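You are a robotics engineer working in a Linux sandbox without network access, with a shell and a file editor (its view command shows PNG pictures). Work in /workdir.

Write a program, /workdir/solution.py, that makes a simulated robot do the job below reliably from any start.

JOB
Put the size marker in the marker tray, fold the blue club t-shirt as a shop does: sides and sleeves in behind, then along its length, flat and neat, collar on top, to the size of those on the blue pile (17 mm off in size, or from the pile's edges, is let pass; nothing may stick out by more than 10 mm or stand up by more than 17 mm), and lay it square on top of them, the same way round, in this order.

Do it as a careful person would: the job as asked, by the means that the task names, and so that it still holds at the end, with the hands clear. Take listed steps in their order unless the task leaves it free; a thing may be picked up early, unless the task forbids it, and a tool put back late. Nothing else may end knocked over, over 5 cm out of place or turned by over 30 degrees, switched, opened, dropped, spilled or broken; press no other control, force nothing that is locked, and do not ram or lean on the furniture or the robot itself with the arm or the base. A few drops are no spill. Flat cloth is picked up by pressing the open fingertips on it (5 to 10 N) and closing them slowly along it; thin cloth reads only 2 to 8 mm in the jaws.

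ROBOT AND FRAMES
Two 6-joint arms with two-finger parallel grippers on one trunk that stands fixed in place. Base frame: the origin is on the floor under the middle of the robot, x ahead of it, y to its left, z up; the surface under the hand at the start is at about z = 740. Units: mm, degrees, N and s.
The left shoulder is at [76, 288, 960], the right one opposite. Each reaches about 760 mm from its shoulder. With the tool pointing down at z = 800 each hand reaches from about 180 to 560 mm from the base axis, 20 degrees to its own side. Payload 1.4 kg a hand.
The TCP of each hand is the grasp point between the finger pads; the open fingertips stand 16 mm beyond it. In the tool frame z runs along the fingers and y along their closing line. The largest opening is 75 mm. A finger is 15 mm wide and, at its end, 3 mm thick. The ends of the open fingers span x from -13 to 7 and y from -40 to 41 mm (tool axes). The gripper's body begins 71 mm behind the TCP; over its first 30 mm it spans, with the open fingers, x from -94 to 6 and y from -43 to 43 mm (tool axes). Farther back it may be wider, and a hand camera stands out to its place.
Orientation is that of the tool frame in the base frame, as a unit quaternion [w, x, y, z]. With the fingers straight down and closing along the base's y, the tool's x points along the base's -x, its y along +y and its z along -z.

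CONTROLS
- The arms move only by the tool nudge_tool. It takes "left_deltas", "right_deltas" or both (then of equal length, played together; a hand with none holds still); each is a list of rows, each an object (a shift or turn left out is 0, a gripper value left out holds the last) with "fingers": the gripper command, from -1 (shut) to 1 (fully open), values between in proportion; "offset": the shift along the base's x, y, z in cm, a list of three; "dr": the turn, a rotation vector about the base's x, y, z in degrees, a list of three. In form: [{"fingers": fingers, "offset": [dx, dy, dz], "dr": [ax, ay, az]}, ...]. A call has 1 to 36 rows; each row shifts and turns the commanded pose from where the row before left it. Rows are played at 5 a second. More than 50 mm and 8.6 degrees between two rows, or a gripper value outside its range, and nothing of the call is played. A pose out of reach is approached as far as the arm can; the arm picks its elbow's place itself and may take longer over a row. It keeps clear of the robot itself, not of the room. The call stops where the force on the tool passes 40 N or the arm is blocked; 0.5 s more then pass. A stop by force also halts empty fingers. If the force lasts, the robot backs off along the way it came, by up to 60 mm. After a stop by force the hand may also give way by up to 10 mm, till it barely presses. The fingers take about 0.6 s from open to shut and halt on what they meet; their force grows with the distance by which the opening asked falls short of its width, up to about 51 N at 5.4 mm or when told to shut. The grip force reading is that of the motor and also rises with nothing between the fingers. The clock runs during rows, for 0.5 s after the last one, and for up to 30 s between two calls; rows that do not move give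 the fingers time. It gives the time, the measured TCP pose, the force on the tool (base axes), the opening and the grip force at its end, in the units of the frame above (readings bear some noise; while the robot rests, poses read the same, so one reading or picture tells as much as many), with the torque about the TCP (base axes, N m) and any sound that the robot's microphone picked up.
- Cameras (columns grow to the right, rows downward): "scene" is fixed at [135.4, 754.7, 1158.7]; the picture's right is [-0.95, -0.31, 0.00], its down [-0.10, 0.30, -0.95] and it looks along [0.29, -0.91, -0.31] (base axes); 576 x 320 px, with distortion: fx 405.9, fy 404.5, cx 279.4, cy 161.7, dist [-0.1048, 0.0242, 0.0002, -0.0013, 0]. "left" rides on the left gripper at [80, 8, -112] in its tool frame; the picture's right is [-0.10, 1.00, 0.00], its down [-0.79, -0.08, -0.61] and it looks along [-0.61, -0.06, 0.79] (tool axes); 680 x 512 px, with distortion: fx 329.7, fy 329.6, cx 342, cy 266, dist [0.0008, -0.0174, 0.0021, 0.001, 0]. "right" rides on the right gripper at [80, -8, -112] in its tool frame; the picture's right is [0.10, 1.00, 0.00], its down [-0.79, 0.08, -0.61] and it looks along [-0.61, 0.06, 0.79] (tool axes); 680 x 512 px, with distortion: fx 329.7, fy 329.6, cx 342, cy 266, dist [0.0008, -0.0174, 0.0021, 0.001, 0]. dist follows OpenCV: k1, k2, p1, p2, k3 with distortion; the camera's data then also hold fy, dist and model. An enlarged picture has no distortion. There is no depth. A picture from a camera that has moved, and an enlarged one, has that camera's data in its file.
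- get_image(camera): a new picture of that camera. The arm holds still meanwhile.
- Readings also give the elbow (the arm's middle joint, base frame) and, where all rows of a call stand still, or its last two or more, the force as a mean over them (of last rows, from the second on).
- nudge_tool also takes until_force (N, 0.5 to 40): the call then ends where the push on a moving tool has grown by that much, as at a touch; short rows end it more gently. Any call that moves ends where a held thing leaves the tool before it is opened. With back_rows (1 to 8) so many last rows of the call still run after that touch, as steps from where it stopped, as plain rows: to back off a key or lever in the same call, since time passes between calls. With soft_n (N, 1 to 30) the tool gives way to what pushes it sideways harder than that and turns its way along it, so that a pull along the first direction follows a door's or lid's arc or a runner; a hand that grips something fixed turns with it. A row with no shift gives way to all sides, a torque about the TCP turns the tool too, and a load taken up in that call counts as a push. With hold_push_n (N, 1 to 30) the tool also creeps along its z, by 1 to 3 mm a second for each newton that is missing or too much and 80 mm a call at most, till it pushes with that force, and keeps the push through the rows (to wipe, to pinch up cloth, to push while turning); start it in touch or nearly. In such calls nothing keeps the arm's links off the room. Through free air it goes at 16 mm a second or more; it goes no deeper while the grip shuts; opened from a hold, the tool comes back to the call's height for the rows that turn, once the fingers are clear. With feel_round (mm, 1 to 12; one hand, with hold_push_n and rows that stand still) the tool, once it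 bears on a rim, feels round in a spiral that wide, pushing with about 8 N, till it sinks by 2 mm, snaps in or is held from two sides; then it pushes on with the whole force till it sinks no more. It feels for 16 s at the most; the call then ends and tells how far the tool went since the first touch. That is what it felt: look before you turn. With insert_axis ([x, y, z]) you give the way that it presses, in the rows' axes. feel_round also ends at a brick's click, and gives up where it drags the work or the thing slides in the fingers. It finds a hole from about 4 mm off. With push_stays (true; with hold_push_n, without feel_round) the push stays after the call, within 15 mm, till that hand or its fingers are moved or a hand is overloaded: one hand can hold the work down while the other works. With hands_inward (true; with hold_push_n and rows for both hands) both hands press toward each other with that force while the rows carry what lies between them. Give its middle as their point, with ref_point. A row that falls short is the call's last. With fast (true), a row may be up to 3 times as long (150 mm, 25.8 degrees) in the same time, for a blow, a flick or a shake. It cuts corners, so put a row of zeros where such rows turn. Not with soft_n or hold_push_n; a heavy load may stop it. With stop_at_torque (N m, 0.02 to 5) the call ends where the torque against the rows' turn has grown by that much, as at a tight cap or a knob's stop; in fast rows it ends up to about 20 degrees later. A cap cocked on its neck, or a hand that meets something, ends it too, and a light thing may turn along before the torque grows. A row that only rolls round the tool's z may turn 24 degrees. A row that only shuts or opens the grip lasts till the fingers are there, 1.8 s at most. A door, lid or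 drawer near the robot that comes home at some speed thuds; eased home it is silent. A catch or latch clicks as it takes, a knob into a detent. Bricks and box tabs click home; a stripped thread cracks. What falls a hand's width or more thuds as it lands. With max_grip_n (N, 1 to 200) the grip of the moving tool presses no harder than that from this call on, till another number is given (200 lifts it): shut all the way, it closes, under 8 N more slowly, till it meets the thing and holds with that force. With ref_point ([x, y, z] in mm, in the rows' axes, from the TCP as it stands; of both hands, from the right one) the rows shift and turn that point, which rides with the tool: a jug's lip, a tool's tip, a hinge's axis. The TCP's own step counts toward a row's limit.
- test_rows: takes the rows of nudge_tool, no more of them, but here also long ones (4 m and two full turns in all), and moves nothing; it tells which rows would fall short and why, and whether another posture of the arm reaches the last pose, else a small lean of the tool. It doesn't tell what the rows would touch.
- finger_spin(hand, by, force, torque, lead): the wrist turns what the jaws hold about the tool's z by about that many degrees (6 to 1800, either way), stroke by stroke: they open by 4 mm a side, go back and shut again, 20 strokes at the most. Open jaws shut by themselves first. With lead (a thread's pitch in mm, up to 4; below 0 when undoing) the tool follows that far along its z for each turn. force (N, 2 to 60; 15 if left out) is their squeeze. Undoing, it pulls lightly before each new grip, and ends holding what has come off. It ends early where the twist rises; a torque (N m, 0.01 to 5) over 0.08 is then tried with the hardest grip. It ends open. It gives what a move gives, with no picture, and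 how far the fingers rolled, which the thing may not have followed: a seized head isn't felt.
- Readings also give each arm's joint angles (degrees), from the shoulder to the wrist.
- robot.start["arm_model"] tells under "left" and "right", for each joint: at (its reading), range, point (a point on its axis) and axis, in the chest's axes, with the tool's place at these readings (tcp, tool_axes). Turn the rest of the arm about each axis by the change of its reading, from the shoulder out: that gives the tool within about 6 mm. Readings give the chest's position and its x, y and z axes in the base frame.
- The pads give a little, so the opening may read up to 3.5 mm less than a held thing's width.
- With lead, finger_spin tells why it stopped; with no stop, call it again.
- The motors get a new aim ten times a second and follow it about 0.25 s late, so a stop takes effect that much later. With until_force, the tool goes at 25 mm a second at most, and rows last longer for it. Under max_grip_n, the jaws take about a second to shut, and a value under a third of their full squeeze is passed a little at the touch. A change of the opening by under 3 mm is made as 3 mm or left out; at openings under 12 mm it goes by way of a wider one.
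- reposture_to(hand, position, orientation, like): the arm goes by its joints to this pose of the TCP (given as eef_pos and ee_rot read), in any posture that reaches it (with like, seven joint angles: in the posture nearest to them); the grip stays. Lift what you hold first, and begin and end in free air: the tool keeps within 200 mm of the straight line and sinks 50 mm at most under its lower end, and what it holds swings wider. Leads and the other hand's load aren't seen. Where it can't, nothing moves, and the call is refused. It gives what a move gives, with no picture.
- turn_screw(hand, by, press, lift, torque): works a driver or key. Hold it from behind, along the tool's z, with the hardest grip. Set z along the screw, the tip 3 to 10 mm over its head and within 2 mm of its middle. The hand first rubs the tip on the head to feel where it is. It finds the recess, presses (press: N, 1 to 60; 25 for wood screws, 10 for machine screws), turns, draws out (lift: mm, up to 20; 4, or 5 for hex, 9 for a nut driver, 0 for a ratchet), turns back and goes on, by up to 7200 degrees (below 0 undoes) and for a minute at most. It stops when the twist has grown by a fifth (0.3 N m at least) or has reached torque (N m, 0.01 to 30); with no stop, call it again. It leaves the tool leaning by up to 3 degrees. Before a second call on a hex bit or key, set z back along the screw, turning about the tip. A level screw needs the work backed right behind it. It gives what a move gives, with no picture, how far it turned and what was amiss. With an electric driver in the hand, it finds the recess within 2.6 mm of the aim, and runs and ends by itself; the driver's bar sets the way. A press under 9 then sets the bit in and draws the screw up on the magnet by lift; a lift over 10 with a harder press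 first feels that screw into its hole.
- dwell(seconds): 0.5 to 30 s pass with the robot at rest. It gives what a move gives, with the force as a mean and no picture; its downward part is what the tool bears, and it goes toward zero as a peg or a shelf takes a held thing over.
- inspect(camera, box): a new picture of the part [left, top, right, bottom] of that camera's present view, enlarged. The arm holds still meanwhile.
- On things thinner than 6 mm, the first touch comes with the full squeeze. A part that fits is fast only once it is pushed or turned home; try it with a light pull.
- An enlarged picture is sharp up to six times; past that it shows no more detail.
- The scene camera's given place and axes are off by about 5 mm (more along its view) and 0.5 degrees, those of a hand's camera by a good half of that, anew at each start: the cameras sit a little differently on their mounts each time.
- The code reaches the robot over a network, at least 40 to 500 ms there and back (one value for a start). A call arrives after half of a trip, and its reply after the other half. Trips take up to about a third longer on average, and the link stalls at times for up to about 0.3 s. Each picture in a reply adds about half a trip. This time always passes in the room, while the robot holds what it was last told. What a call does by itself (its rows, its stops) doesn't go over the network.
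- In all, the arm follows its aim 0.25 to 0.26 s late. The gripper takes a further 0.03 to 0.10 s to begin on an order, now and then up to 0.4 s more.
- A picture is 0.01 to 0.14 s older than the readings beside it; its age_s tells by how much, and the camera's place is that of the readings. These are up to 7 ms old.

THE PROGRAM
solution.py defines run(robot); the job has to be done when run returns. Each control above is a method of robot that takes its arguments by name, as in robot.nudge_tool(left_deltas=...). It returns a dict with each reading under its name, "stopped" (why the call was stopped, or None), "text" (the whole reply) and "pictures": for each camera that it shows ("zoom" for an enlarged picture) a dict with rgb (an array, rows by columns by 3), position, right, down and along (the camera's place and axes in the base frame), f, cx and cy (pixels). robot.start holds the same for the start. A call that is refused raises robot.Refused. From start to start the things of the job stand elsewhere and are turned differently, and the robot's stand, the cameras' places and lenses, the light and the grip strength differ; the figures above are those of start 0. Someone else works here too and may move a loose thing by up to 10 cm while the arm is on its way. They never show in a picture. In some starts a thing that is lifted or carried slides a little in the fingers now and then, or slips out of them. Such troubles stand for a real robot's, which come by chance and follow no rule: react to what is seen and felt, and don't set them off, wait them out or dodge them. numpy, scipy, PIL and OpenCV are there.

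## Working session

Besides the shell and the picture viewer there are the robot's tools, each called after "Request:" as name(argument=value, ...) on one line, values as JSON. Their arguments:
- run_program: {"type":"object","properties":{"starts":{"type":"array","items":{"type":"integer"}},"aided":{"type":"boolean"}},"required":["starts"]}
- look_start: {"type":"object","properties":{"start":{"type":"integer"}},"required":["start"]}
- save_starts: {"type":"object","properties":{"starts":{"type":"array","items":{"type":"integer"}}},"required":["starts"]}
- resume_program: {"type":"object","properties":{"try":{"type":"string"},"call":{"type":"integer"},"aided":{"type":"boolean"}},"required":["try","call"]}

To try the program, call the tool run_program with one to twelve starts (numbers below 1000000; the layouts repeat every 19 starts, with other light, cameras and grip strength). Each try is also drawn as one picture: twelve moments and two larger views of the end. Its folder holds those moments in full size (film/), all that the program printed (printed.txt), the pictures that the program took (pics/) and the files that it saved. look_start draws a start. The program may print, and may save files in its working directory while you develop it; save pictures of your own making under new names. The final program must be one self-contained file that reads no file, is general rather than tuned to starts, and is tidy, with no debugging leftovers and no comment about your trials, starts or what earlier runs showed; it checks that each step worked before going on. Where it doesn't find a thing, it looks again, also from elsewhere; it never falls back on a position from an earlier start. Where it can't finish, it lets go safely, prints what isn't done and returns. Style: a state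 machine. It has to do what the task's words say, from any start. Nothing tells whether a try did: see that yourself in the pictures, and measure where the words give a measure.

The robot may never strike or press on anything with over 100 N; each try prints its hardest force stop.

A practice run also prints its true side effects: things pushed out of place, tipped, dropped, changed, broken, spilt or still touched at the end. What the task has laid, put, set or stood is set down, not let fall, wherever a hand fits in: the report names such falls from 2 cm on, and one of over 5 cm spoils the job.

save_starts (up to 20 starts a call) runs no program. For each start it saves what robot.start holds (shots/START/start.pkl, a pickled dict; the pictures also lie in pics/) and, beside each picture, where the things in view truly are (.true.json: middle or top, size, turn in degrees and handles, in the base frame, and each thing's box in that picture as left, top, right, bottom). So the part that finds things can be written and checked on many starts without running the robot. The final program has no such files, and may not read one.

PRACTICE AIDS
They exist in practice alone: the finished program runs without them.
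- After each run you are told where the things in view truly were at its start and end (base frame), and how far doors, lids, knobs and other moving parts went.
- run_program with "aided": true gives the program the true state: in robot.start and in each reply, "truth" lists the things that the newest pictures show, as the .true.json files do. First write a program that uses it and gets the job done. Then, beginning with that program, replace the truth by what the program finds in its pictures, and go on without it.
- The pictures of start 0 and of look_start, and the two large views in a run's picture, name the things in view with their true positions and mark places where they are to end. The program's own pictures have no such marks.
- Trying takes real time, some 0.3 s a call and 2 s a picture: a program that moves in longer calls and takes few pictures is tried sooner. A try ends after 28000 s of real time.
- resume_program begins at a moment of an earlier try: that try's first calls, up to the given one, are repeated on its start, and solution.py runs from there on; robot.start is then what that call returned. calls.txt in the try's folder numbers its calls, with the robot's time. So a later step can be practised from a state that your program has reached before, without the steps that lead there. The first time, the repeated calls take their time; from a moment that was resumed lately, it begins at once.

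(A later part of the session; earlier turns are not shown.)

```bash
cd /workdir && ls && cat build.sh && wc -l m1_base.py m2_vision.py m3_rig.py m4_job.py && cat m1_base.py
```

```text
build.sh
cal1.py
cal2.py
cal3.py
cal4.py
cal5.py
core.py
crop.py
dev.py
dev2.py
devkit.py
dry.py
dry_patch.py
e1.py
e10.py
e11.py
e12.py
e13.py
e14.py
e15.py
e16.py
e17.py
e18.py
e19.py
e2.py
e20.py
e21.py
e22.py
e23.py
e24.py
e25.py
e26.py
e3.py
e4.py
e5.py
e6.py
e7.py
e8.py
e9.py
ed.py
fake.py
kin.py
lib0.py
m1_base.py
m2_vision.py
m3_rig.py
m4_job.py
main.py
mk.sh
multi.py
ops1.py
ops10.py
ops11.py
ops2.py
ops3.py
ops4.py
ops5.py
ops6.py
ops7.py
ops8.py
ops9.py
outline.py
part2.py
pics
res.py
res2.py
runs
sheet.py
shots
show.sh
sm.py
solution.py
start0
strips.py
t1.py
t10.py
t11.py
t12.py
t13.py
t14.py
t15.py
t2.py
t20.py
t21.py
t22.py
t23.py
t24.py
t25.py
t26.py
t27.py
t28.py
t29.py
t3.py
t30.py
t31.py
t32.py
t33.py
t34.py
t4.py
t5.py
t6.py
t7.py
t8.py
t9.py
tips.py
tmp
v1.py
v2.py
v3.py
v4.py
v5.py
vis.py
#!/bin/bash
# ./build.sh [overlay files] -> solution.py
cd /workdir; rm -f tmp/claim_*; cat m1_base.py m2_vision.py m3_rig.py m4_job.py > main.py; cat main.py "$@" > solution.py
  227 m1_base.py
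  322 m2_vision.py
  264 m3_rig.py
  438 m4_job.py
 1251 total
"""Puts the size marker in its tray, folds the club t-shirt as a shop does and lays it on the pile.

The flat shirt first serves as a measure by which both arms and their cameras are calibrated. Each side of it is
then pinched up along its fold line and laid down again, so that side and sleeve come to lie behind. The strip is
pinched across its middle and lifted till it hangs doubled, and is laid on the pile with the collar on top.
"""
from collections import Counter, namedtuple
from functools import partial
from itertools import product

import cv2
import numpy as np
from scipy import optimize
from scipy.ndimage import map_coordinates
from scipy.spatial import cKDTree
from scipy.spatial.transform import Rotation

UP = np.array([0.0, 0.0, 1.0])
HANDS = ("left", "right")
SIDE = {"left": 1, "right": -1}
OPEN = 75.0

# Heights of the table, of flat cloth, of folded edges, of the pile and of the edges of a shirt laid on that.
TABLE_Z, CLOTH_Z, FOLDED_Z, PILE_Z, LAID_Z = 740.0, 743.0, 749.0, 802.0, 818.0
PILE_HALF = np.array([114.5, 94.5])  # half its length and width

# Things as seen from above, in (away from the robot, to the left) from their middles.
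Shape = namedtuple("Shape", "outline disc")  # disc: how far along the printed disc lies


def mirrored(*half):
    return np.array(half + tuple((along, -across) for along, across in half[-2:0:-1]), float)


FLAT = Shape(mirrored((-226, 0), (-226, 166.5), (38, 166.6), (22.6, 203.7), (113.4, 260.9), (124.5, 252.9),
                      (157.2, 197.3), (181, 153.1), (203.4, 96.9), (214.9, 68.2), (227.3, 54.2), (216.1, 36.1),
                      (210.9, 0)), 83.8)
FOLDED = Shape(mirrored((-112, 0), (-110, 62), (-101, 82), (-80, 86), (0, 89.5), (60, 91), (84, 89.5), (92, 80),
                        (100, 58), (108, 48), (99, 28), (95, 0)), -28.0)
LAID = FOLDED._replace(disc=-8.0)
LABEL = Shape(mirrored((-18, 0), (-18, 29), (18, 29), (18, 0)), None)
TRAY = Shape(mirrored((-46, 0), (-46, 60), (46, 60), (46, 0)), None)
CIRCLE = np.array([(np.cos(angle), np.sin(angle)) for angle in np.radians(np.arange(0, 360, 2))])
DISC_RADIUS, MARKER_HEIGHT, MARKER_WIDTH, TRAY_FLOOR_Z = 42.3, 20.0, 38.0, 744.0


class Trouble(Exception):
    """A step that could not be done."""


# ---------------------------------------------------------------- geometry

Pose = namedtuple("Pose", "tip axes")  # the point between the fingertips, and the tool's axes as columns
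TIP = np.array([-2.0, 0.0, 16.0])      # that point in the tool frame


def cross(a, b):
    return np.array([a[1] * b[2] - a[2] * b[1], a[2] * b[0] - a[0] * b[2], a[0] * b[1] - a[1] * b[0]])


def turn(degrees):
    return cv2.Rodrigues(np.radians(np.asarray(degrees, float)))[0]


def turn_between(first, second):
    return np.degrees(Rotation.from_matrix(second @ first.T).as_rotvec())


def toward(degrees):
    return np.array([np.cos(np.radians(degrees)), np.sin(np.radians(degrees)), 0.0])


def bearing(vector):
    return np.degrees(np.arctan2(vector[1], vector[0]))


def wrapped(degrees):
    return (degrees + 180) % 360 - 180


def tool_axes(facing, lean=0.0, heading=0.0):
    """Fingers down and closing across `facing`, then leant so that they point out toward `heading`."""
    return turn(lean * toward(heading - 90)) @ turn(facing * UP) @ np.diag([-1.0, 1.0, -1.0])


def lifted(pose, height):
    return Pose(pose.tip + height * UP, pose.axes)


def blend(first, second, share):
    return Pose(first.tip + share * (second.tip - first.tip),
                turn(share * turn_between(first.axes, second.axes)) @ first.axes)


class Frame(namedtuple("Frame", "x y yaw")):
    """A place and a heading on the table."""

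    def at(self, along, across, z=CLOTH_Z):
        return np.array([self.x, self.y, z]) + along * toward(self.yaw) + across * toward(self.yaw + 90)

    def moved(self, along, across=0.0, yaw=0.0):
        return Frame(*self.at(along, across)[:2], self.yaw + yaw)

    def local(self, points):
        return (np.asarray(points)[..., :2] - [self.x, self.y]) @ turn(self.yaw * UP)[:2, :2]

    def world(self, points):
        return np.asarray(points) @ turn(self.yaw * UP)[:2, :2].T + [self.x, self.y]


# ---------------------------------------------------------------- the arms

class Arm:
    """Kinematics of one arm, with a model of how its true pose differs from its readings."""

    UPPER, FORE, WRIST, HAND, OFFSET, ELBOW_BEND = 264.0, 252.24, 74.0, 166.3, 44.0, 13.76
    LIMITS = np.array([(-110, 110), (-42, 118), (5, 146), (-88, 88), (2, 178), (-118, 118)])
    SAG, PLAY = np.array([0.04, -0.02, 0.37, 0.65]), np.array([0.0, 0.0, 0.12, 0.15])
    PIVOT = np.array([400.0, 0.0, 800.0])
    # Errors: six joint zeros, shift and turn of the mount, shift and turn of the hand camera.
    USUAL = np.array([0, 0, 0, 0, 0, 0, 4, 0, 4, 0, -1.1, 0, 0, 0, 0, 0, 0, 0.0])
    SPREAD = np.array([0.4, 0.7, 1, 4, 2.5, 3, 12, 5, 5, 0.35, 0.5, 0.35, 2.8, 2, 4, 0.3, 0.3, 0.2])
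    # Balls that cover the gripper and its camera: x, y, z in the tool frame, radius.
    BALLS = np.array([(80, 0, -112, 23), (40, 0, -125, 12), (-8, 28, -82, 20), (-8, -28, -82, 20),
                      (-80, 28, -86, 18), (-80, -28, -86, 18), (-44, 28, -86, 18), (-44, -28, -86, 18),
                      (-80, 0, -86, 18), (-45, 0, -50, 22), (-18, 0, -25, 18), (-3, 0, 6, 10)], float)

    def __init__(self, base):
        self.base = np.array(base, float)
        self.errors = self.USUAL.copy()

    def chain(self, joints):
        """Shoulder, elbow, both wrist points, the arm plane's normal, the wrist's yaw axis and the tool's pose."""
        swing, shoulder, elbow, pitch, yaw, roll = np.radians(joints)
        out = np.array([np.cos(swing), np.sin(swing), 0.0])
        normal = cross(UP, out)
        upper, fore, link = (np.sin(a) * out + np.cos(a) * UP for a in (
            shoulder, shoulder + np.pi - elbow - np.radians(self.ELBOW_BEND), shoulder + np.pi - elbow + pitch))
        points = self.base + np.cumsum([20 * out, self.UPPER * upper, self.FORE * fore, self.WRIST * link], axis=0)
        pivot = cross(normal, link)
        z = np.sin(yaw) * link - np.cos(yaw) * normal
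        x = np.cos(roll) * pivot + np.sin(roll) * cross(z, pivot)
        axes = np.array([x, cross(z, x), z]).T
        return points, normal, pivot, Pose(points[3] + self.HAND * z + self.OFFSET * x + axes @ TIP, axes)

    def joints(self, pose):
        """Joint angles for a pose as read, and the degrees to spare at each."""
        x, _, z = pose.axes.T
        wrist = pose.tip - pose.axes @ TIP - self.HAND * z - self.OFFSET * x - self.base
        swing = np.arctan2(wrist[1], wrist[0])
        out = np.array([np.cos(swing), np.sin(swing), 0.0])
        normal = cross(UP, out)
        dip = np.arctan2(-z[2], z @ out)
        link = np.cos(dip) * out - np.sin(dip) * UP
        radius, height = (wrist - self.WRIST * link) @ out - 20, wrist[2] - self.WRIST * link[2]
        wanted = np.hypot(radius, height)
        span = np.clip(wanted, 30, self.UPPER + self.FORE - 0.01)
        elbow = np.degrees(np.arccos((self.UPPER ** 2 + self.FORE ** 2 - span ** 2) / (2 * self.UPPER * self.FORE)))
        shoulder = np.degrees(np.arctan2(radius, height)
                              - np.arccos((self.UPPER ** 2 + span ** 2 - self.FORE ** 2) / (2 * self.UPPER * span)))
        elbow -= self.ELBOW_BEND
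        pivot = cross(normal, link)
        joints = np.array([np.degrees(swing), shoulder, elbow, np.degrees(dip) - shoulder + elbow - 90,
                           90 + np.degrees(np.arcsin(np.clip(z @ normal, -1, 1))),
                           np.degrees(np.arctan2(cross(pivot, x) @ z, pivot @ x))])
        return joints, self.spare(joints) - np.array([0, 0, abs(wanted - span), 0, 0, 0])

    def spare(self, joints):
        return np.minimum(joints - self.LIMITS[:, 0], self.LIMITS[:, 1] - joints)

    def droop(self, joints):
        """Degrees by which the joints give under the arm's own weight."""
        points, normal, pivot, pose = self.chain(joints)
        centres = np.vstack([(points[:3] + points[1:]) / 2, points[3] + 50 * pose.axes[:, 2]])
        weights = np.array([1.4, 1.0, 0.47, 1.2]) * 9.81e-3
        torques = np.array([cross(weights[i:] @ (centres[i:] - points[i]), -UP) @ axis
                            for i, axis in enumerate((normal, -normal, normal, -pivot))])
        return np.r_[0, self.SAG * torques + self.PLAY * np.tanh(torques / 0.1), 0]

    def placed(self, bent_joints, errors):
        pose, mount = self.chain(bent_joints + errors[:6])[3], turn(errors[9:12])
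        return Pose(mount @ (pose.tip - self.PIVOT) + self.PIVOT + errors[6:9], mount @ pose.axes)

    def true_pose(self, reading):
        joints = self.joints(reading)[0]
        return self.placed(joints + self.droop(joints), self.errors)

    def solve(self, pose):
        """Joint readings at which the tool truly has this pose, and the degrees to spare at each."""
        back = turn(-self.errors[9:12])
        joints, spare = self.joints(Pose(back @ (pose.tip - self.PIVOT - self.errors[6:9]) + self.PIVOT,
                                         back @ pose.axes))
        joints = joints - self.errors[:6] - self.droop(joints)
        return joints, np.minimum(spare, self.spare(joints))

    def reading_for(self, pose):
        return self.chain(self.solve(pose)[0])[3]

    def wound_up(self, pose):
        """The pose with each wrist joint a little farther on."""
        joints = self.solve(pose)[0] + [0, 0, 0, 6, 6, 6]
        return self.placed(joints + self.droop(joints), self.errors)

    def balls(self, pose):
        """Balls (x, y, z, radius) that cover the whole arm."""
        joints = self.joints(pose)[0]
        (shoulder, elbow, knuckle, wrist), _, pivot, _ = self.chain(joints)
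        slope = np.radians(joints[1] - joints[2] + 90)
        crank = elbow + 60 * (np.sin(slope) * toward(joints[0]) + np.cos(slope) * UP)
        links = [(shoulder, elbow, 42, 7), (elbow, crank, 72, 2), (crank, knuckle, 38, 7), (knuckle, wrist, 48, 2),
                 (wrist + 45 * pivot, wrist + 70 * pivot, 42, 2), (wrist, wrist + 70 * pose.axes[:, 2], 34, 3)]
        hand = np.c_[pose.tip + (self.BALLS[:, :3] - TIP) @ pose.axes.T, self.BALLS[:, 3]]
        return np.vstack([np.c_[np.linspace(a, b, n), np.full(n, radius)] for a, b, radius, n in links] + [hand])

    def reaching(self, tip, facing, least=0.0, heading=None, spare=6.0):
        """The most upright pose with the fingertips at `tip` that the arm can take."""
        heading = bearing(tip - self.base) if heading is None else heading
        poses = (Pose(np.array(tip, float), tool_axes(facing, lean, heading)) for lean in np.arange(least, 91, 2.0))
        best = (-np.inf, None)
        for pose in poses:
            margin = self.solve(pose)[1].min()
            if margin >= spare:
                return pose
            best = max(best, (margin, pose), key=lambda item: item[0])
        return best[1]
```

```bash
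cd /workdir && cat m2_vision.py
```

```text
# ---------------------------------------------------------------- pictures

WOOD = -0.23  # the blueness of the table, to which each picture's colour cast is brought


class View:
    """A picture with the true pose of its camera."""

    def __init__(self, picture, hidden=()):
        self.centre = np.array(picture["position"], float)
        self.axes = Rotation.from_matrix(np.c_[picture["right"], picture["down"], picture["along"]]).as_matrix()
        self.lens = np.array([[picture["f"], 0, picture["cx"]], [0, picture.get("fy", picture["f"]), picture["cy"]],
                              [0, 0, 1]], float)
        self.distortion = np.array(picture.get("dist", np.zeros(5)), float)
        self.rgb = np.asarray(picture["rgb"])
        self.red, _, blue = cv2.split(cv2.GaussianBlur(self.rgb.astype(np.float32), (0, 0), 0.8))
        self.blueness = (blue - self.red) / (blue + self.red + 12)
        wood = self.blueness[(np.abs(self.blueness - WOOD) < 0.11) & (self.red > 0.6 * np.percentile(self.red, 98))]
        if len(wood) > 3000:
            self.blueness += WOOD - np.median(wood)
        self.clear = np.ones(self.red.shape, np.uint8)
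        for points in hidden:
            cv2.fillConvexPoly(self.clear, cv2.convexHull(self.project(points, np.inf).astype(np.int32)), 0)
        self.clear = cv2.erode(self.clear, np.ones((17, 17), np.uint8))

    def project(self, points, widest=2.2):
        x, y, z = np.moveaxis((np.asarray(points, float) - self.centre) @ self.axes, -1, 0)
        x, y = x / np.maximum(z, 1), y / np.maximum(z, 1)
        square = np.minimum(x * x + y * y, 2.2)
        outside = (z <= 1) | (x * x + y * y > widest)
        k1, k2, p1, p2, k3 = self.distortion
        radial = 1 + square * (k1 + square * (k2 + square * k3))
        x, y = (x * radial + 2 * p1 * x * y + p2 * (square + 2 * x * x),
                y * radial + 2 * p2 * x * y + p1 * (square + 2 * y * y))
        pixels = np.stack([x, y], -1) * np.diag(self.lens)[:2] + self.lens[:2, 2]
        pixels[outside] = -1e4
        return pixels

    def rays(self, pixels):
        flat = cv2.undistortPoints(np.asarray(pixels, float).reshape(-1, 1, 2), self.lens, self.distortion)[:, 0]
        return np.c_[flat, np.ones(len(flat))]

    def on_plane(self, pixels, z):
        return hit_plane(self.centre, self.rays(pixels) @ self.axes.T, z)

    def sample(self, kind, points):
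        """What `kind` makes of the picture, at a grid of points in the room; 0 where they aren't seen."""
        pixels = self.project(points).astype(np.float32)
        return cv2.remap(np.float32(kind(self)) * self.clear, pixels[..., 0], pixels[..., 1], cv2.INTER_LINEAR)

    # Kinds of surface: 1 where the picture shows one, -1 where it shows what lies round it, else 0.

    def cloth(self):
        return 1.0 * (self.blueness > 0.16) - (self.blueness < WOOD + 0.07)

    def table(self):
        return 1.0 * (self.blueness < WOOD + 0.05) - ((self.blueness > WOOD + 0.07) & (self.blueness < 0.16))

    def tray(self):
        return 1.0 * (np.abs(self.blueness - 0.08) < 0.11) - (self.blueness < WOOD + 0.07)

    def label(self):
        white = (np.abs(self.blueness + 0.05) < 0.09) & (self.red > 0.7 * cv2.dilate(self.red, np.ones((15, 15))))
        white &= self.red > 0.1 * np.percentile(self.red, 98)
        return 2.0 * cv2.morphologyEx(np.uint8(white), cv2.MORPH_CLOSE, np.ones((9, 9))) - 1

    def cloth_edges(self):
        """Pixels where blue cloth borders on wood or yellow print, the directions out of the cloth, and which are print."""
        mask = cv2.morphologyEx((self.blueness > 0.1).astype(np.uint8), cv2.MORPH_OPEN, np.ones((3, 3)))
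        contours = [c[:, 0].astype(float) for c in cv2.findContours(mask, cv2.RETR_LIST, cv2.CHAIN_APPROX_NONE)[0]
                    if len(c) >= 60]
        if not contours:
            return np.zeros((0, 2)), np.zeros((0, 2)), np.zeros(0, bool)
        pixels = np.vstack([c[::2] for c in contours])
        normals = np.vstack([(np.roll(c, -3, 0) - np.roll(c, 3, 0))[::2, ::-1] * [-1, 1] for c in contours])
        normals /= np.linalg.norm(normals, axis=1)[:, None] + 1e-9
        across = (pixels[:, None] + np.arange(-5, 5.1, 0.5)[:, None] * normals[:, None])[..., ::-1].transpose(2, 0, 1)
        blueness, red = (map_coordinates(image, across, order=1, mode="nearest") for image in (self.blueness, self.red))
        good = ((blueness[:, 0] > 0.18) & (blueness[:, -1] < -0.14) & (red[:, -1] > 1.4 * red[:, 0])
                & (map_coordinates(self.clear, across, order=0).min(axis=1) > 0))
        outside = np.clip((red - red[:, :1]) / (red[:, -1:] - red[:, :1] + 1e-6), 0, 1).sum(axis=1)
        pixels = pixels + (5.25 - 0.5 * outside)[:, None] * normals
        return pixels[good], normals[good], blueness[good, -1] < WOOD - 0.13

    def edges(self, z, print_z):
        """The cloth's edges as points on the table's plan, with their outward normals."""
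        pixels, normals, printed = self.cloth_edges()
        if not len(pixels):
            return pixels, normals
        heights = np.where(printed, print_z, z)
        points = self.on_plane(pixels, heights)[:, :2]
        normals = (self.on_plane(pixels + normals[:, ::-1] * [1, -1], heights)[:, :2] - points)[:, ::-1] * [1, -1]
        return points, normals / (np.linalg.norm(normals, axis=1)[:, None] + 1e-9)


def hit_plane(centre, directions, z):
    return centre + directions * ((z - centre[2]) / np.minimum(directions[:, 2], -1e-3))[:, None]


def plan(views, kind, frame, along, across, z):
    """What the views show of a kind of surface on a level grid: rows run along the frame, columns across it."""
    flat = frame.world(np.stack(np.meshgrid(along, across, indexing="ij"), -1))
    grid = np.dstack([flat, np.full(flat.shape[:2], z)])
    return np.clip(sum(view.sample(kind, grid) for view in views), -1, 1)


def gripper_hulls(opening):
    """Convex parts of the gripper that its own camera sees, in the tool frame."""
    half = opening / 2
    finger = np.array([(4, half, 16), (4, half + 3, 16), (-8, half, 16), (10, half + 24, -66), (10, half, -66),
                       (8, half + 16, -45), (-40, half, -10), (-90, half, -66), (-20, half + 24, -75)])
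    body = np.array([(x, y, z) for x in (14, -60) for y in (-46, 46) for z in (-66, -90)], float)
    return [finger, finger * [1, -1, 1], body]


# ---------------------------------------------------------------- finding things

def match(views, kind, shape, rim, z, around, reach, cell, yaws):
    """The place within reach at which a shape best covers a kind of surface and its rim doesn't, with a score."""
    half = int((np.linalg.norm(shape.outline, axis=1).max() + rim) / cell) + 1
    steps = cell * np.arange(-half - int(reach / cell), half + int(reach / cell) + 1)
    seen = plan(views, kind, Frame(*around[:2], 0), steps, steps, z)
    best = (-np.inf, None)
    for yaw in yaws:
        def filled(outline):
            corners = np.round(16 * (Frame(0, 0, yaw).world(outline)[:, ::-1] / cell + half)).astype(int)
            return cv2.fillPoly(np.zeros((2 * half + 1,) * 2, np.uint8), [corners], 1, shift=4)

        inside = filled(shape.outline)
        around_it = cv2.dilate(inside, cv2.getStructuringElement(cv2.MORPH_ELLIPSE, (2 * int(rim / cell) + 1,) * 2))
        if shape.disc is not None:
            inside -= filled([shape.disc, 0] + DISC_RADIUS * CIRCLE)
        ring = around_it - inside
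        score = cv2.matchTemplate(seen, np.float32(inside / inside.sum() - ring / ring.sum()) / 2, cv2.TM_CCORR)
        row, column = np.unravel_index(score.argmax(), score.shape)
        if score[row, column] > best[0]:
            best = (score[row, column], Frame(around[0] + steps[half + row], around[1] + steps[half + column], yaw))
    return best[1], best[0]


def match_shirt(views):
    return match(views, View.cloth, FLAT, 40, CLOTH_Z, (450, 0), 440, 8, range(-180, 180, 5))


Table = namedtuple("Table", "near far right left")


def find_table(views, middle):
    """The table's edges round a point on it."""
    def extent(steps, profile):
        total, centre = np.cumsum(profile), len(steps) // 2
        return steps[total[:centre].argmin()], steps[centre + total[centre:].argmax()]

    steps, band = np.arange(-900, 900, 2.0), np.arange(-120, 120, 6.0)
    frame = Frame(*middle[:2], 0)
    return Table(*extent(frame.x + steps, plan(views, View.table, frame, steps, band, TABLE_Z).mean(axis=1) - 0.02),
                 *extent(frame.y + steps, plan(views, View.table, frame, band + 120, steps, TABLE_Z).mean(axis=0) - 0.02))


Marker = namedtuple("Marker", "x y yaw base_z")


def found(place, score, least):
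    return place if score > least else None


def find_tray(view, around):
    place, _ = match([view], View.tray, TRAY, 15, 750, around, 250, 4, range(-90, 90, 6))
    return found(*match([view], View.tray, TRAY, 12, 750, place, 8, 1, place.yaw + np.arange(-6, 7, 1.5)), 0.55)


def find_marker(view, around, base_z, reach=220):
    z = base_z + MARKER_HEIGHT
    place, _ = match([view], View.label, LABEL, 8, z, around, reach, 2, range(-90, 90, 8))
    return found(*match([view], View.label, LABEL, 5, z, place, 5, 0.7, place.yaw + np.arange(-8, 9, 2.0)), 0.55)


def find_pile(view, around):
    place, score = match([view], View.cloth, FOLDED, 20, PILE_Z - 6, around, 200, 4, range(-45, 46, 3))
    points, normals = view.edges(PILE_Z - 6, PILE_Z)
    on_top = place.local(points)[:, 0] > -85  # nearer than that, the shirts below show too
    if score < 0.52 or on_top.sum() < 100:
        return None
    pile, misses = fit_edges((points[on_top], normals[on_top]), FOLDED, Shirt(place, []))
    return found(pile.frame, (misses < 4).sum() / ((misses < 25).sum() + 20), 0.6)


def find_laid(view, around, pile):
    return found(*match([view], View.cloth, LAID, 20, LAID_Z, around, 120, 3, pile.yaw + np.arange(-12, 13, 3)), 0.42)


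def overhang(view, pile):
    """How far cloth reaches out over the pile's edges, whether it lies high or low."""
    beyond = np.min([(np.abs(pile.local(view.edges(z, z)[0])) - PILE_HALF).max(axis=1) for z in (LAID_Z, CLOTH_Z)], 0)
    return np.sort(np.r_[np.zeros(8), beyond[beyond < 120]])[-8]


Shirt = namedtuple("Shirt", "frame folds")  # each fold: the bearing of its outward normal, its distance from the middle


def visible_edges(shape, folds=()):
    """Points on the edges that a shirt shows from above, their outward normals, and the fold they lie on or -1."""
    corners = [(corner, -1) for corner in shape.outline]
    for index, (angle, distance) in enumerate(folds):
        kept = []
        for (start, owner), (end, _) in zip(corners, corners[1:] + corners[:1]):
            before, after = start @ toward(angle)[:2] - distance, end @ toward(angle)[:2] - distance
            if before <= 0:
                kept.append((start, owner))
            if (before <= 0) != (after <= 0):
                kept.append((start + before / (before - after) * (end - start), index if before <= 0 else owner))
        corners = kept
    points, normals, owners = [[shape.disc, 0] + DISC_RADIUS * CIRCLE], [-CIRCLE], [np.full(len(CIRCLE), -1)]
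    for (start, owner), (end, _) in zip(corners, corners[1:] + corners[:1]):
        length = np.linalg.norm(end - start) + 1e-9
        shares = np.arange(0.75, length, 1.5) / length
        points.append(start + shares[:, None] * (end - start))
        normals.append(np.tile((end - start)[::-1] * [-1, 1] / length, (len(shares), 1)))
        owners.append(np.full(len(shares), owner))
    return np.vstack(points), np.vstack(normals), np.concatenate(owners)


def fit_edges(edges, shape, shirt, doubt=(100, 100, 30), fold_doubt=(10, 40)):
    """Moves a shirt and its folds onto the edges seen; also gives each edge point's distance from the result."""
    points, normals = edges
    frame, folds = shirt.frame, np.array(shirt.folds, float).reshape(-1, 2)
    prior = 12 / np.r_[doubt, np.tile(fold_doubt, len(folds))]
    moved = np.zeros(len(prior))
    for reach in (30, 20, 14, 10, 7, 5, 4, 3, 3):
        model, outward, owners = visible_edges(shape, folds)
        local = frame.local(points)
        tree = cKDTree(np.c_[model, 20 * outward])
        distance, nearest = tree.query(np.c_[local, 20 * normals @ turn(frame.yaw * UP)[:2, :2]])
        normal, offset = outward[nearest], local - model[nearest]
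        weight = (distance < 4 * reach + 10) / (1 + (offset ** 2).sum(1) / reach ** 2)
        slopes = np.c_[normal, np.radians(local[:, 0] * normal[:, 1] - local[:, 1] * normal[:, 0])]
        for index in range(len(folds)):
            slopes = np.c_[slopes, (owners[nearest] == index)[:, None] * np.c_[slopes[:, 2], np.ones(len(local))]]
        step = np.linalg.lstsq(np.vstack([slopes * weight[:, None], np.diag(prior)]),
                               np.r_[(offset * normal).sum(1) * weight, -prior * moved], rcond=None)[0]
        moved += step
        frame, folds = frame.moved(*step[:3]), folds + step[3:].reshape(-1, 2)
    return Shirt(frame, folds), np.linalg.norm(offset, axis=1)


def shirt_edges(view, shirt):
    """The edges in a view, at the heights that they and the print have after so many folds."""
    return view.edges(*[(CLOTH_Z, CLOTH_Z), (746, 750), (FOLDED_Z, 758)][len(shirt.folds)])


def between_folds(shirt, along):
    """The middle of a shirt with both sides folded in, so far along it, and half its width there."""
    left, right = ((distance - along * np.cos(np.radians(angle))) / np.sin(np.radians(angle))
                   for angle, distance in shirt.folds)
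    return shirt.frame.moved(along, (left + right) / 2, shirt.folds[:, 0].mean()), (left - right) / 2


# ---------------------------------------------------------------- the flat shirt as a measure

EDGE_POINTS, EDGE_NORMALS, _ = visible_edges(FLAT)
EDGE_TREE = cKDTree(EDGE_POINTS)

Fix = namedtuple("Fix", "centre axes weights share")


def fix_camera(view, shirt):
    """The camera's pose in the shirt's frame, from the outline, with weights that tell how well each part is known."""
    pixels, normals, _ = view.cloth_edges()
    if len(pixels) < 150:
        return None
    rays = [view.rays(pixels + step) for step in ((0, 0), (1, 0), (0, 1), normals)]
    start_centre, start_axes = np.r_[shirt.local(view.centre), view.centre[2]], turn(-shirt.yaw * UP) @ view.axes

    def cast(change, directions):
        return hit_plane(start_centre + change[:3], directions @ (turn(change[3:] / 5) @ start_axes).T, CLOTH_Z)[:, :2]

    change = np.zeros(6)
    for reach in (40, 30, 20, 14, 10, 7, 5, 4, 3, 2, 1.5, 1, 1):
        points, beside, below, outward = (cast(change, directions) for directions in rays)
        distance, nearest = EDGE_TREE.query(points)
        normal = EDGE_NORMALS[nearest]
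        per_pixel = np.hypot(((beside - points) * normal).sum(1), ((below - points) * normal).sum(1)) + 1e-6
        miss = ((points - EDGE_POINTS[nearest]) * normal).sum(1) / per_pixel
        far = np.maximum(np.abs(miss), (distance - 2) / per_pixel / 2)
        weight = (distance < 120) * (np.abs(((outward - points) * normal).sum(1)) > 0.7 * per_pixel)
        weight = weight / (1 + (far / reach) ** 2) ** 2
        slopes = np.stack([((cast(change + step, rays[0]) - points) * normal).sum(1) / per_pixel / 0.1
                           for step in 0.1 * np.eye(6)], 1)
        information = slopes.T @ (slopes * weight[:, None])
        damping = np.eye(6) * 3 * (reach / 22) ** 2
        change -= np.linalg.solve(information + damping, slopes.T @ (weight * miss) + damping @ change)
    if (far < 1.5).sum() < 150:
        return None
    doubt = 6 * np.linalg.inv(information + 1e-6 * np.eye(6)) + 0.25 * np.eye(6)
    return Fix(start_centre + change[:3], turn(change[3:] / 5) @ start_axes,
               np.linalg.cholesky(np.linalg.inv(doubt)).T, (far < 1.5).mean())


def least_squares(residuals, start, rounds=6, step=0.01):
    """Gauss-Newton on residuals(x), which gives robustly weighted groups and a plain prior."""
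    x = np.array(start, float)
    for done in range(rounds):
        groups, prior = residuals(x)
        size = np.sqrt((groups ** 2).mean(axis=1))
        weight = 1 / np.sqrt(1 + (size / (2 * max(np.median(size), 1))) ** 4)[:, None] if done else 1.0
        now = np.r_[(groups * weight).ravel(), prior]
        slopes = np.stack([(np.r_[(g * weight).ravel(), p] - now) / step
                           for g, p in (residuals(x + d) for d in step * np.eye(len(x)))], 1)
        x -= np.linalg.lstsq(slopes, now, rcond=None)[0]
    return x, np.sqrt((residuals(x)[0] ** 2).mean(axis=1))


def sight(view, shirt):
    """The camera fixed on the flat shirt's outline, or None."""
    fix = fix_camera(view, shirt)
    if fix is None or fix.share < 0.7:
        other = fix_camera(view, match_shirt([view])[0])
        if other is not None and (fix is None or other.share > fix.share):
            fix = other
    return fix if fix is not None and fix.share > 0.55 else None
```

```bash
cd /workdir && cat m3_rig.py
```

```text
# ---------------------------------------------------------------- the robot

STILL = {"offset": [0, 0, 0]}
CAMERA = np.array([80.0, 0.0, -112.0]) - TIP  # a hand's camera from its fingertips, in tool axes
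STAND = np.array([170.0, 440.0, 850.0])       # front, side and top of the shelf that carries the arms


def fingers(opening):
    return {"fingers": float(np.clip(2 * opening / OPEN - 1, -1, 1))}


def raised(poses, height):
    return {hand: lifted(pose, height) for hand, pose in poses.items()}


def gap_between(first, second):
    distances = np.linalg.norm(first[:, None, :3] - second[None, :, :3], axis=2)
    return (distances - first[:, None, 3] - second[None, :, 3]).min()


def gap_to_corner(outside, radii):
    return (np.linalg.norm(np.maximum(outside, 0), axis=1) + np.minimum(outside.max(axis=1), 0) - radii).min()


class Rig:
    """Moves the hands to true poses and takes pictures with true camera poses. A stop maps hands to poses."""

    def __init__(self, robot):
        self.robot, self.state = robot, robot.start
        self.arms = {hand: Arm((60, 300 * SIDE[hand], 960)) for hand in HANDS}
        self.table = Table(STAND[0], np.inf, -STAND[1], STAND[1])
        self.trail = []  # the stops through which what the hands hold has come

    # Readings

    def reading(self, hand):
        w, x, y, z = self.state[hand + "_ee_rot"]
        axes = Rotation.from_quat([x, y, z, w]).as_matrix()
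        return Pose(np.array(self.state[hand + "_eef_pos"], float) + axes @ TIP, axes)

    def pose(self, hand):
        return self.arms[hand].true_pose(self.reading(hand))

    def poses(self, hands=HANDS):
        return {hand: self.pose(hand) for hand in hands}

    def lag(self, stop):
        return max(np.linalg.norm(pose.tip - self.pose(hand).tip) for hand, pose in stop.items())

    def opening(self, hand):
        return self.state[hand + "_gripper_width"]

    # Keeping clear

    def faults(self, stop, spare=6.0):
        """By how much a stop crowds the joints' limits, the stand, the wall, the rack and the other arm."""
        balls = {hand: self.arms[hand].balls(pose) for hand, pose in stop.items()}
        faults = [(13 - gap_between(*balls.values())) / 3] if len(stop) == 2 else []
        for hand, pose in stop.items():
            x, y, z, radius = balls[hand].T
            faults += [*(spare - self.arms[hand].solve(pose)[1]),
                       (20 - gap_to_corner((np.c_[x, np.abs(y), z] - STAND)[7:], radius[7:])) / 3,
                       (self.table.right + 11 - (y - radius).min()) / 3,
                       (10 - gap_to_corner(np.c_[self.table.near + 145 - x, self.table.left - y], radius)) / 3]
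        return np.maximum(faults, 0)

    def eased(self, stop, give=(12, 12, 12), yaw=0.0, fixed=None, after=None):
        """The stop with the hands turned as little as it takes, and as little from the stop that it comes after.

        `give` is their freedom to turn about the axes of a frame with that yaw.
        """
        scale = turn(yaw * UP) * give

        def turned(change):
            return {hand: Pose(pose.tip, turn(scale @ part) @ pose.axes)
                    for (hand, pose), part in zip(stop.items(), change.reshape(-1, 3))}

        def residuals(change):
            faults = self.faults({**(fixed or {}), **turned(change)})
            return np.r_[change, (change - start) * (after is not None), 2 * faults]

        start = np.concatenate([np.linalg.solve(scale, turn_between(stop[hand].axes, (after or stop)[hand].axes))
                                for hand in stop])
        if not residuals(start).any():
            return stop
        return turned(optimize.least_squares(residuals, start, max_nfev=30, xtol=1e-3, ftol=1e-3).x)

    # Moving

    def play(self, rows, **options):
        """Plays rows for one or both hands; tells whether they all ran."""
        for first in range(0, len(next(iter(rows.values()))), 36):
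            self.state = self.robot.nudge_tool(
                **{hand + "_deltas": rows[hand][first:first + 36] for hand in rows}, **options)
            if self.state["stopped"]:
                return False
        return True

    def rows_through(self, stops, step):
        rows = {hand: [] for hand in stops[0]}
        at, read = self.poses(rows), {hand: self.reading(hand) for hand in rows}
        for stop in stops:
            count = int(max(max(np.linalg.norm(stop[hand].tip - at[hand].tip) / step,
                                np.linalg.norm(turn_between(at[hand].axes, stop[hand].axes)) / 7) for hand in rows)) + 1
            for hand in rows:
                for share in np.arange(1, count + 1) / count:
                    then = self.arms[hand].reading_for(blend(at[hand], stop[hand], share))
                    shift = (then.tip - then.axes @ TIP) - (read[hand].tip - read[hand].axes @ TIP)
                    twist = turn_between(read[hand].axes, then.axes)
                    cut = min(1.0, 49 / (np.linalg.norm(shift) + 1e-9), 8.5 / (np.linalg.norm(twist) + 1e-9))
                    rows[hand].append({"offset": list(cut * shift / 10), "dr": list(cut * twist)})
                    read[hand] = blend(read[hand], then, cut)
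            at = stop
        return rows

    def move(self, stops, step=35.0, opening=None):
        rows = self.rows_through(stops, step)
        if opening is not None:
            for hand in rows:
                rows[hand][0].update(fingers(opening))
        if not self.play(rows):
            raise Trouble("a move was stopped: " + self.state["stopped"])

    def way_to(self, stop):
        """Stops through free air to a stop: up first, then across, with the hands turned clear on the way."""
        at, idle = self.poses(stop), self.poses([hand for hand in HANDS if hand not in stop])
        longest = max(np.linalg.norm(stop[hand].tip - at[hand].tip) for hand in stop)
        if longest < 60:
            return [stop]
        first, last = ({hand: lifted(pose, max(0, 880 - pose.tip[2])) for hand, pose in end.items()} for end in (at, stop))
        between = [{hand: blend(first[hand], last[hand], share) for hand in stop}
                   for share in np.linspace(0, 1, int(longest / 110) + 2)]
        return [self.eased(each, fixed=idle) for each in between] + [stop]

    def travel(self, stop, opening=OPEN):
        self.move(self.way_to(stop), opening=opening)

    def park(self, *hands):
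        self.travel(self.eased({hand: self.arms[hand].reaching(
            np.array([185, min(300 * SIDE[hand], self.table.left - 100), 930]), 0) for hand in hands}))

    def lower(self, stop, short=3.0):
        """Comes down on a stop from above; the last, slow part makes up for how the arms trailed."""
        self.move([self.eased(raised(stop, 24))])
        if self.lag(raised(stop, 24)) > 25:
            raise Trouble("a hand didn't get where it should")
        self.move([raised(stop, short)], step=12)

    def set_fingers(self, hands, opening, **options):
        self.play({hand: [fingers(opening)] * 2 for hand in hands}, **options)

    def press(self, rows, push):
        """Builds up a push on the table and keeps it through the rows."""
        return self.play({hand: [STILL] * 7 + rows[hand] for hand in rows}, hold_push_n=push, insert_axis=[0, 0, -1])

    def drag(self, stops, push, step, within=np.inf):
        """Draws along what the open fingers press on, and makes up for their lag till it is within so much."""
        for _ in range(4):
            rows = self.rows_through(stops, step)
            if not self.press({hand: rows[hand] + [STILL] for hand in rows}, push):
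                raise Trouble("sliding was stopped: " + self.state["stopped"])
            stops = [{hand: lifted(pose, self.pose(hand).tip[2] - pose.tip[2]) for hand, pose in stops[-1].items()}]
            if self.lag(stops[0]) < within:
                break
        self.move([raised(self.poses(rows), 45)], step=25)

    def pinch(self, hands, opening, push, step=6):
        openings = np.linspace(opening, 0, round(opening / step) + 1)[1:]
        if not self.press({hand: [fingers(each) for each in openings] for hand in hands}, push):
            self.set_fingers(hands, 0)

    def carry(self, stops, step, least):
        """Moves what the hands hold through the stops; it is lost when a grip reads less than `least`."""
        hands, jolts = list(stops[0]), 0
        self.trail = self.trail or [self.poses(hands)]
        for _ in range(6):
            done = self.play(self.rows_through(stops, step)) and self.lag(stops[-1]) < 30
            passed = len(stops) if done else 1 + int(np.argmin([self.lag(stop) for stop in stops]))
            self.trail += stops[:passed]
            if max(self.opening(hand) for hand in hands) < least:
                self.trail = []
            if min(self.opening(hand) for hand in hands) < least:
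                raise Trouble("what the fingers held has slipped out")
            if done:
                return
            reason = self.state["stopped"] or "out of reach"
            jolts += "force" in reason or "blocked" in reason
            if jolts > 1:
                break
            stops = stops[passed:] or stops[-1:]
        raise Trouble("carrying was stopped: " + reason)

    def release(self, hands, opening):
        self.trail = []
        self.set_fingers(hands, opening, max_grip_n=200)

    def let_go(self):
        """Takes what the hands hold back the way it came, opens them and lifts them clear."""
        if self.trail:
            self.play(self.rows_through(self.trail[::-1], 18))
        self.release(HANDS, 60)
        for hand, (tip, axes) in self.poses().items():
            if tip[2] < 875:
                self.play(self.rows_through([{hand: Pose(np.array([max(tip[0], 310), tip[1], 880]), axes)}], 20))

    # Looking

    def look(self, hand):
        picture = self.robot.get_image(camera=hand)["pictures"][hand]
        reading, arm = self.reading(hand), self.arms[hand]
        view = View(picture, [reading.tip + (hull - TIP) @ reading.axes.T for hull in gripper_hulls(self.opening(hand))])
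        joints = arm.joints(reading)[0]
        view.hand, view.joints = hand, joints + arm.droop(joints)
        view.mount = reading.axes.T @ (view.centre - reading.tip), reading.axes.T @ view.axes
        view.centre, view.axes = self.camera(view, arm.errors)
        return view

    def look_from(self, stop, opening=OPEN):
        """Pictures from a stop, which the wrists always reach from the same side because of their play."""
        self.move(self.way_to({hand: self.arms[hand].wound_up(pose) for hand, pose in stop.items()}) + [stop],
                  opening=opening)
        self.state = self.robot.dwell(seconds=1.0)
        return [self.look(hand) for hand in stop]

    def viewpoint(self, hand, target, height, off=14.0, facing=None):
        """A pose from which the hand's camera looks down on a target that lies `off` degrees ahead of the fingers."""
        def pose_for(spin, lean, drop):
            way = (bearing(target - self.arms[hand].base) if facing is None else facing) + spin
            axes = tool_axes(way, lean, way)
            up = height - drop + (axes @ CAMERA)[2] - target[2]
            return Pose(target + up * (UP - np.tan(np.radians(off + lean)) * toward(way)) - axes @ CAMERA, axes)

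        best = (np.inf, None)
        for choice in sorted(product((0, 25, -25, 50, -50), range(-24, 41, 8), (0, 40)),
                             key=lambda c: abs(c[0]) / 12 + abs(c[1]) / 8 + c[2] / 20):
            pose = pose_for(*choice)
            best = min(best, (self.faults({hand: pose}, spare=12).sum(), pose), key=lambda item: item[0])
            if best[0] == 0:
                break
        return best[1]

    def camera(self, view, errors):
        pose = self.arms[view.hand].placed(view.joints, errors)
        return pose.tip + pose.axes @ (view.mount[0] + errors[12:15]), pose.axes @ turn(errors[15:18]) @ view.mount[1]

    def calibrate(self, sightings, frame):
        """Fits both arms' errors and the flat shirt's place to (view, fix) pairs; gives the place and the misfits."""
        usual, spread = np.tile(Arm.USUAL, 2), np.tile(Arm.SPREAD, 2)

        def residuals(x):
            place, errors = Frame(*x[:3]), dict(zip(HANDS, x[3:].reshape(2, -1)))
            back, groups = turn(-place.yaw * UP), []
            for view, fix in sightings:
                centre, axes = self.camera(view, errors[view.hand])
                twist = np.degrees(cv2.Rodrigues(fix.axes @ (back @ axes).T)[0].ravel())
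                groups.append(fix.weights @ np.r_[fix.centre - np.r_[place.local(centre), centre[2]], 5 * twist])
            return np.array(groups), (x[3:] - usual) / spread

        x, misfits = least_squares(residuals, np.r_[frame, self.arms["left"].errors, self.arms["right"].errors])
        for hand, errors in zip(HANDS, x[3:].reshape(2, -1)):
            self.arms[hand].errors = errors
        return Frame(*x[:3]), misfits
```

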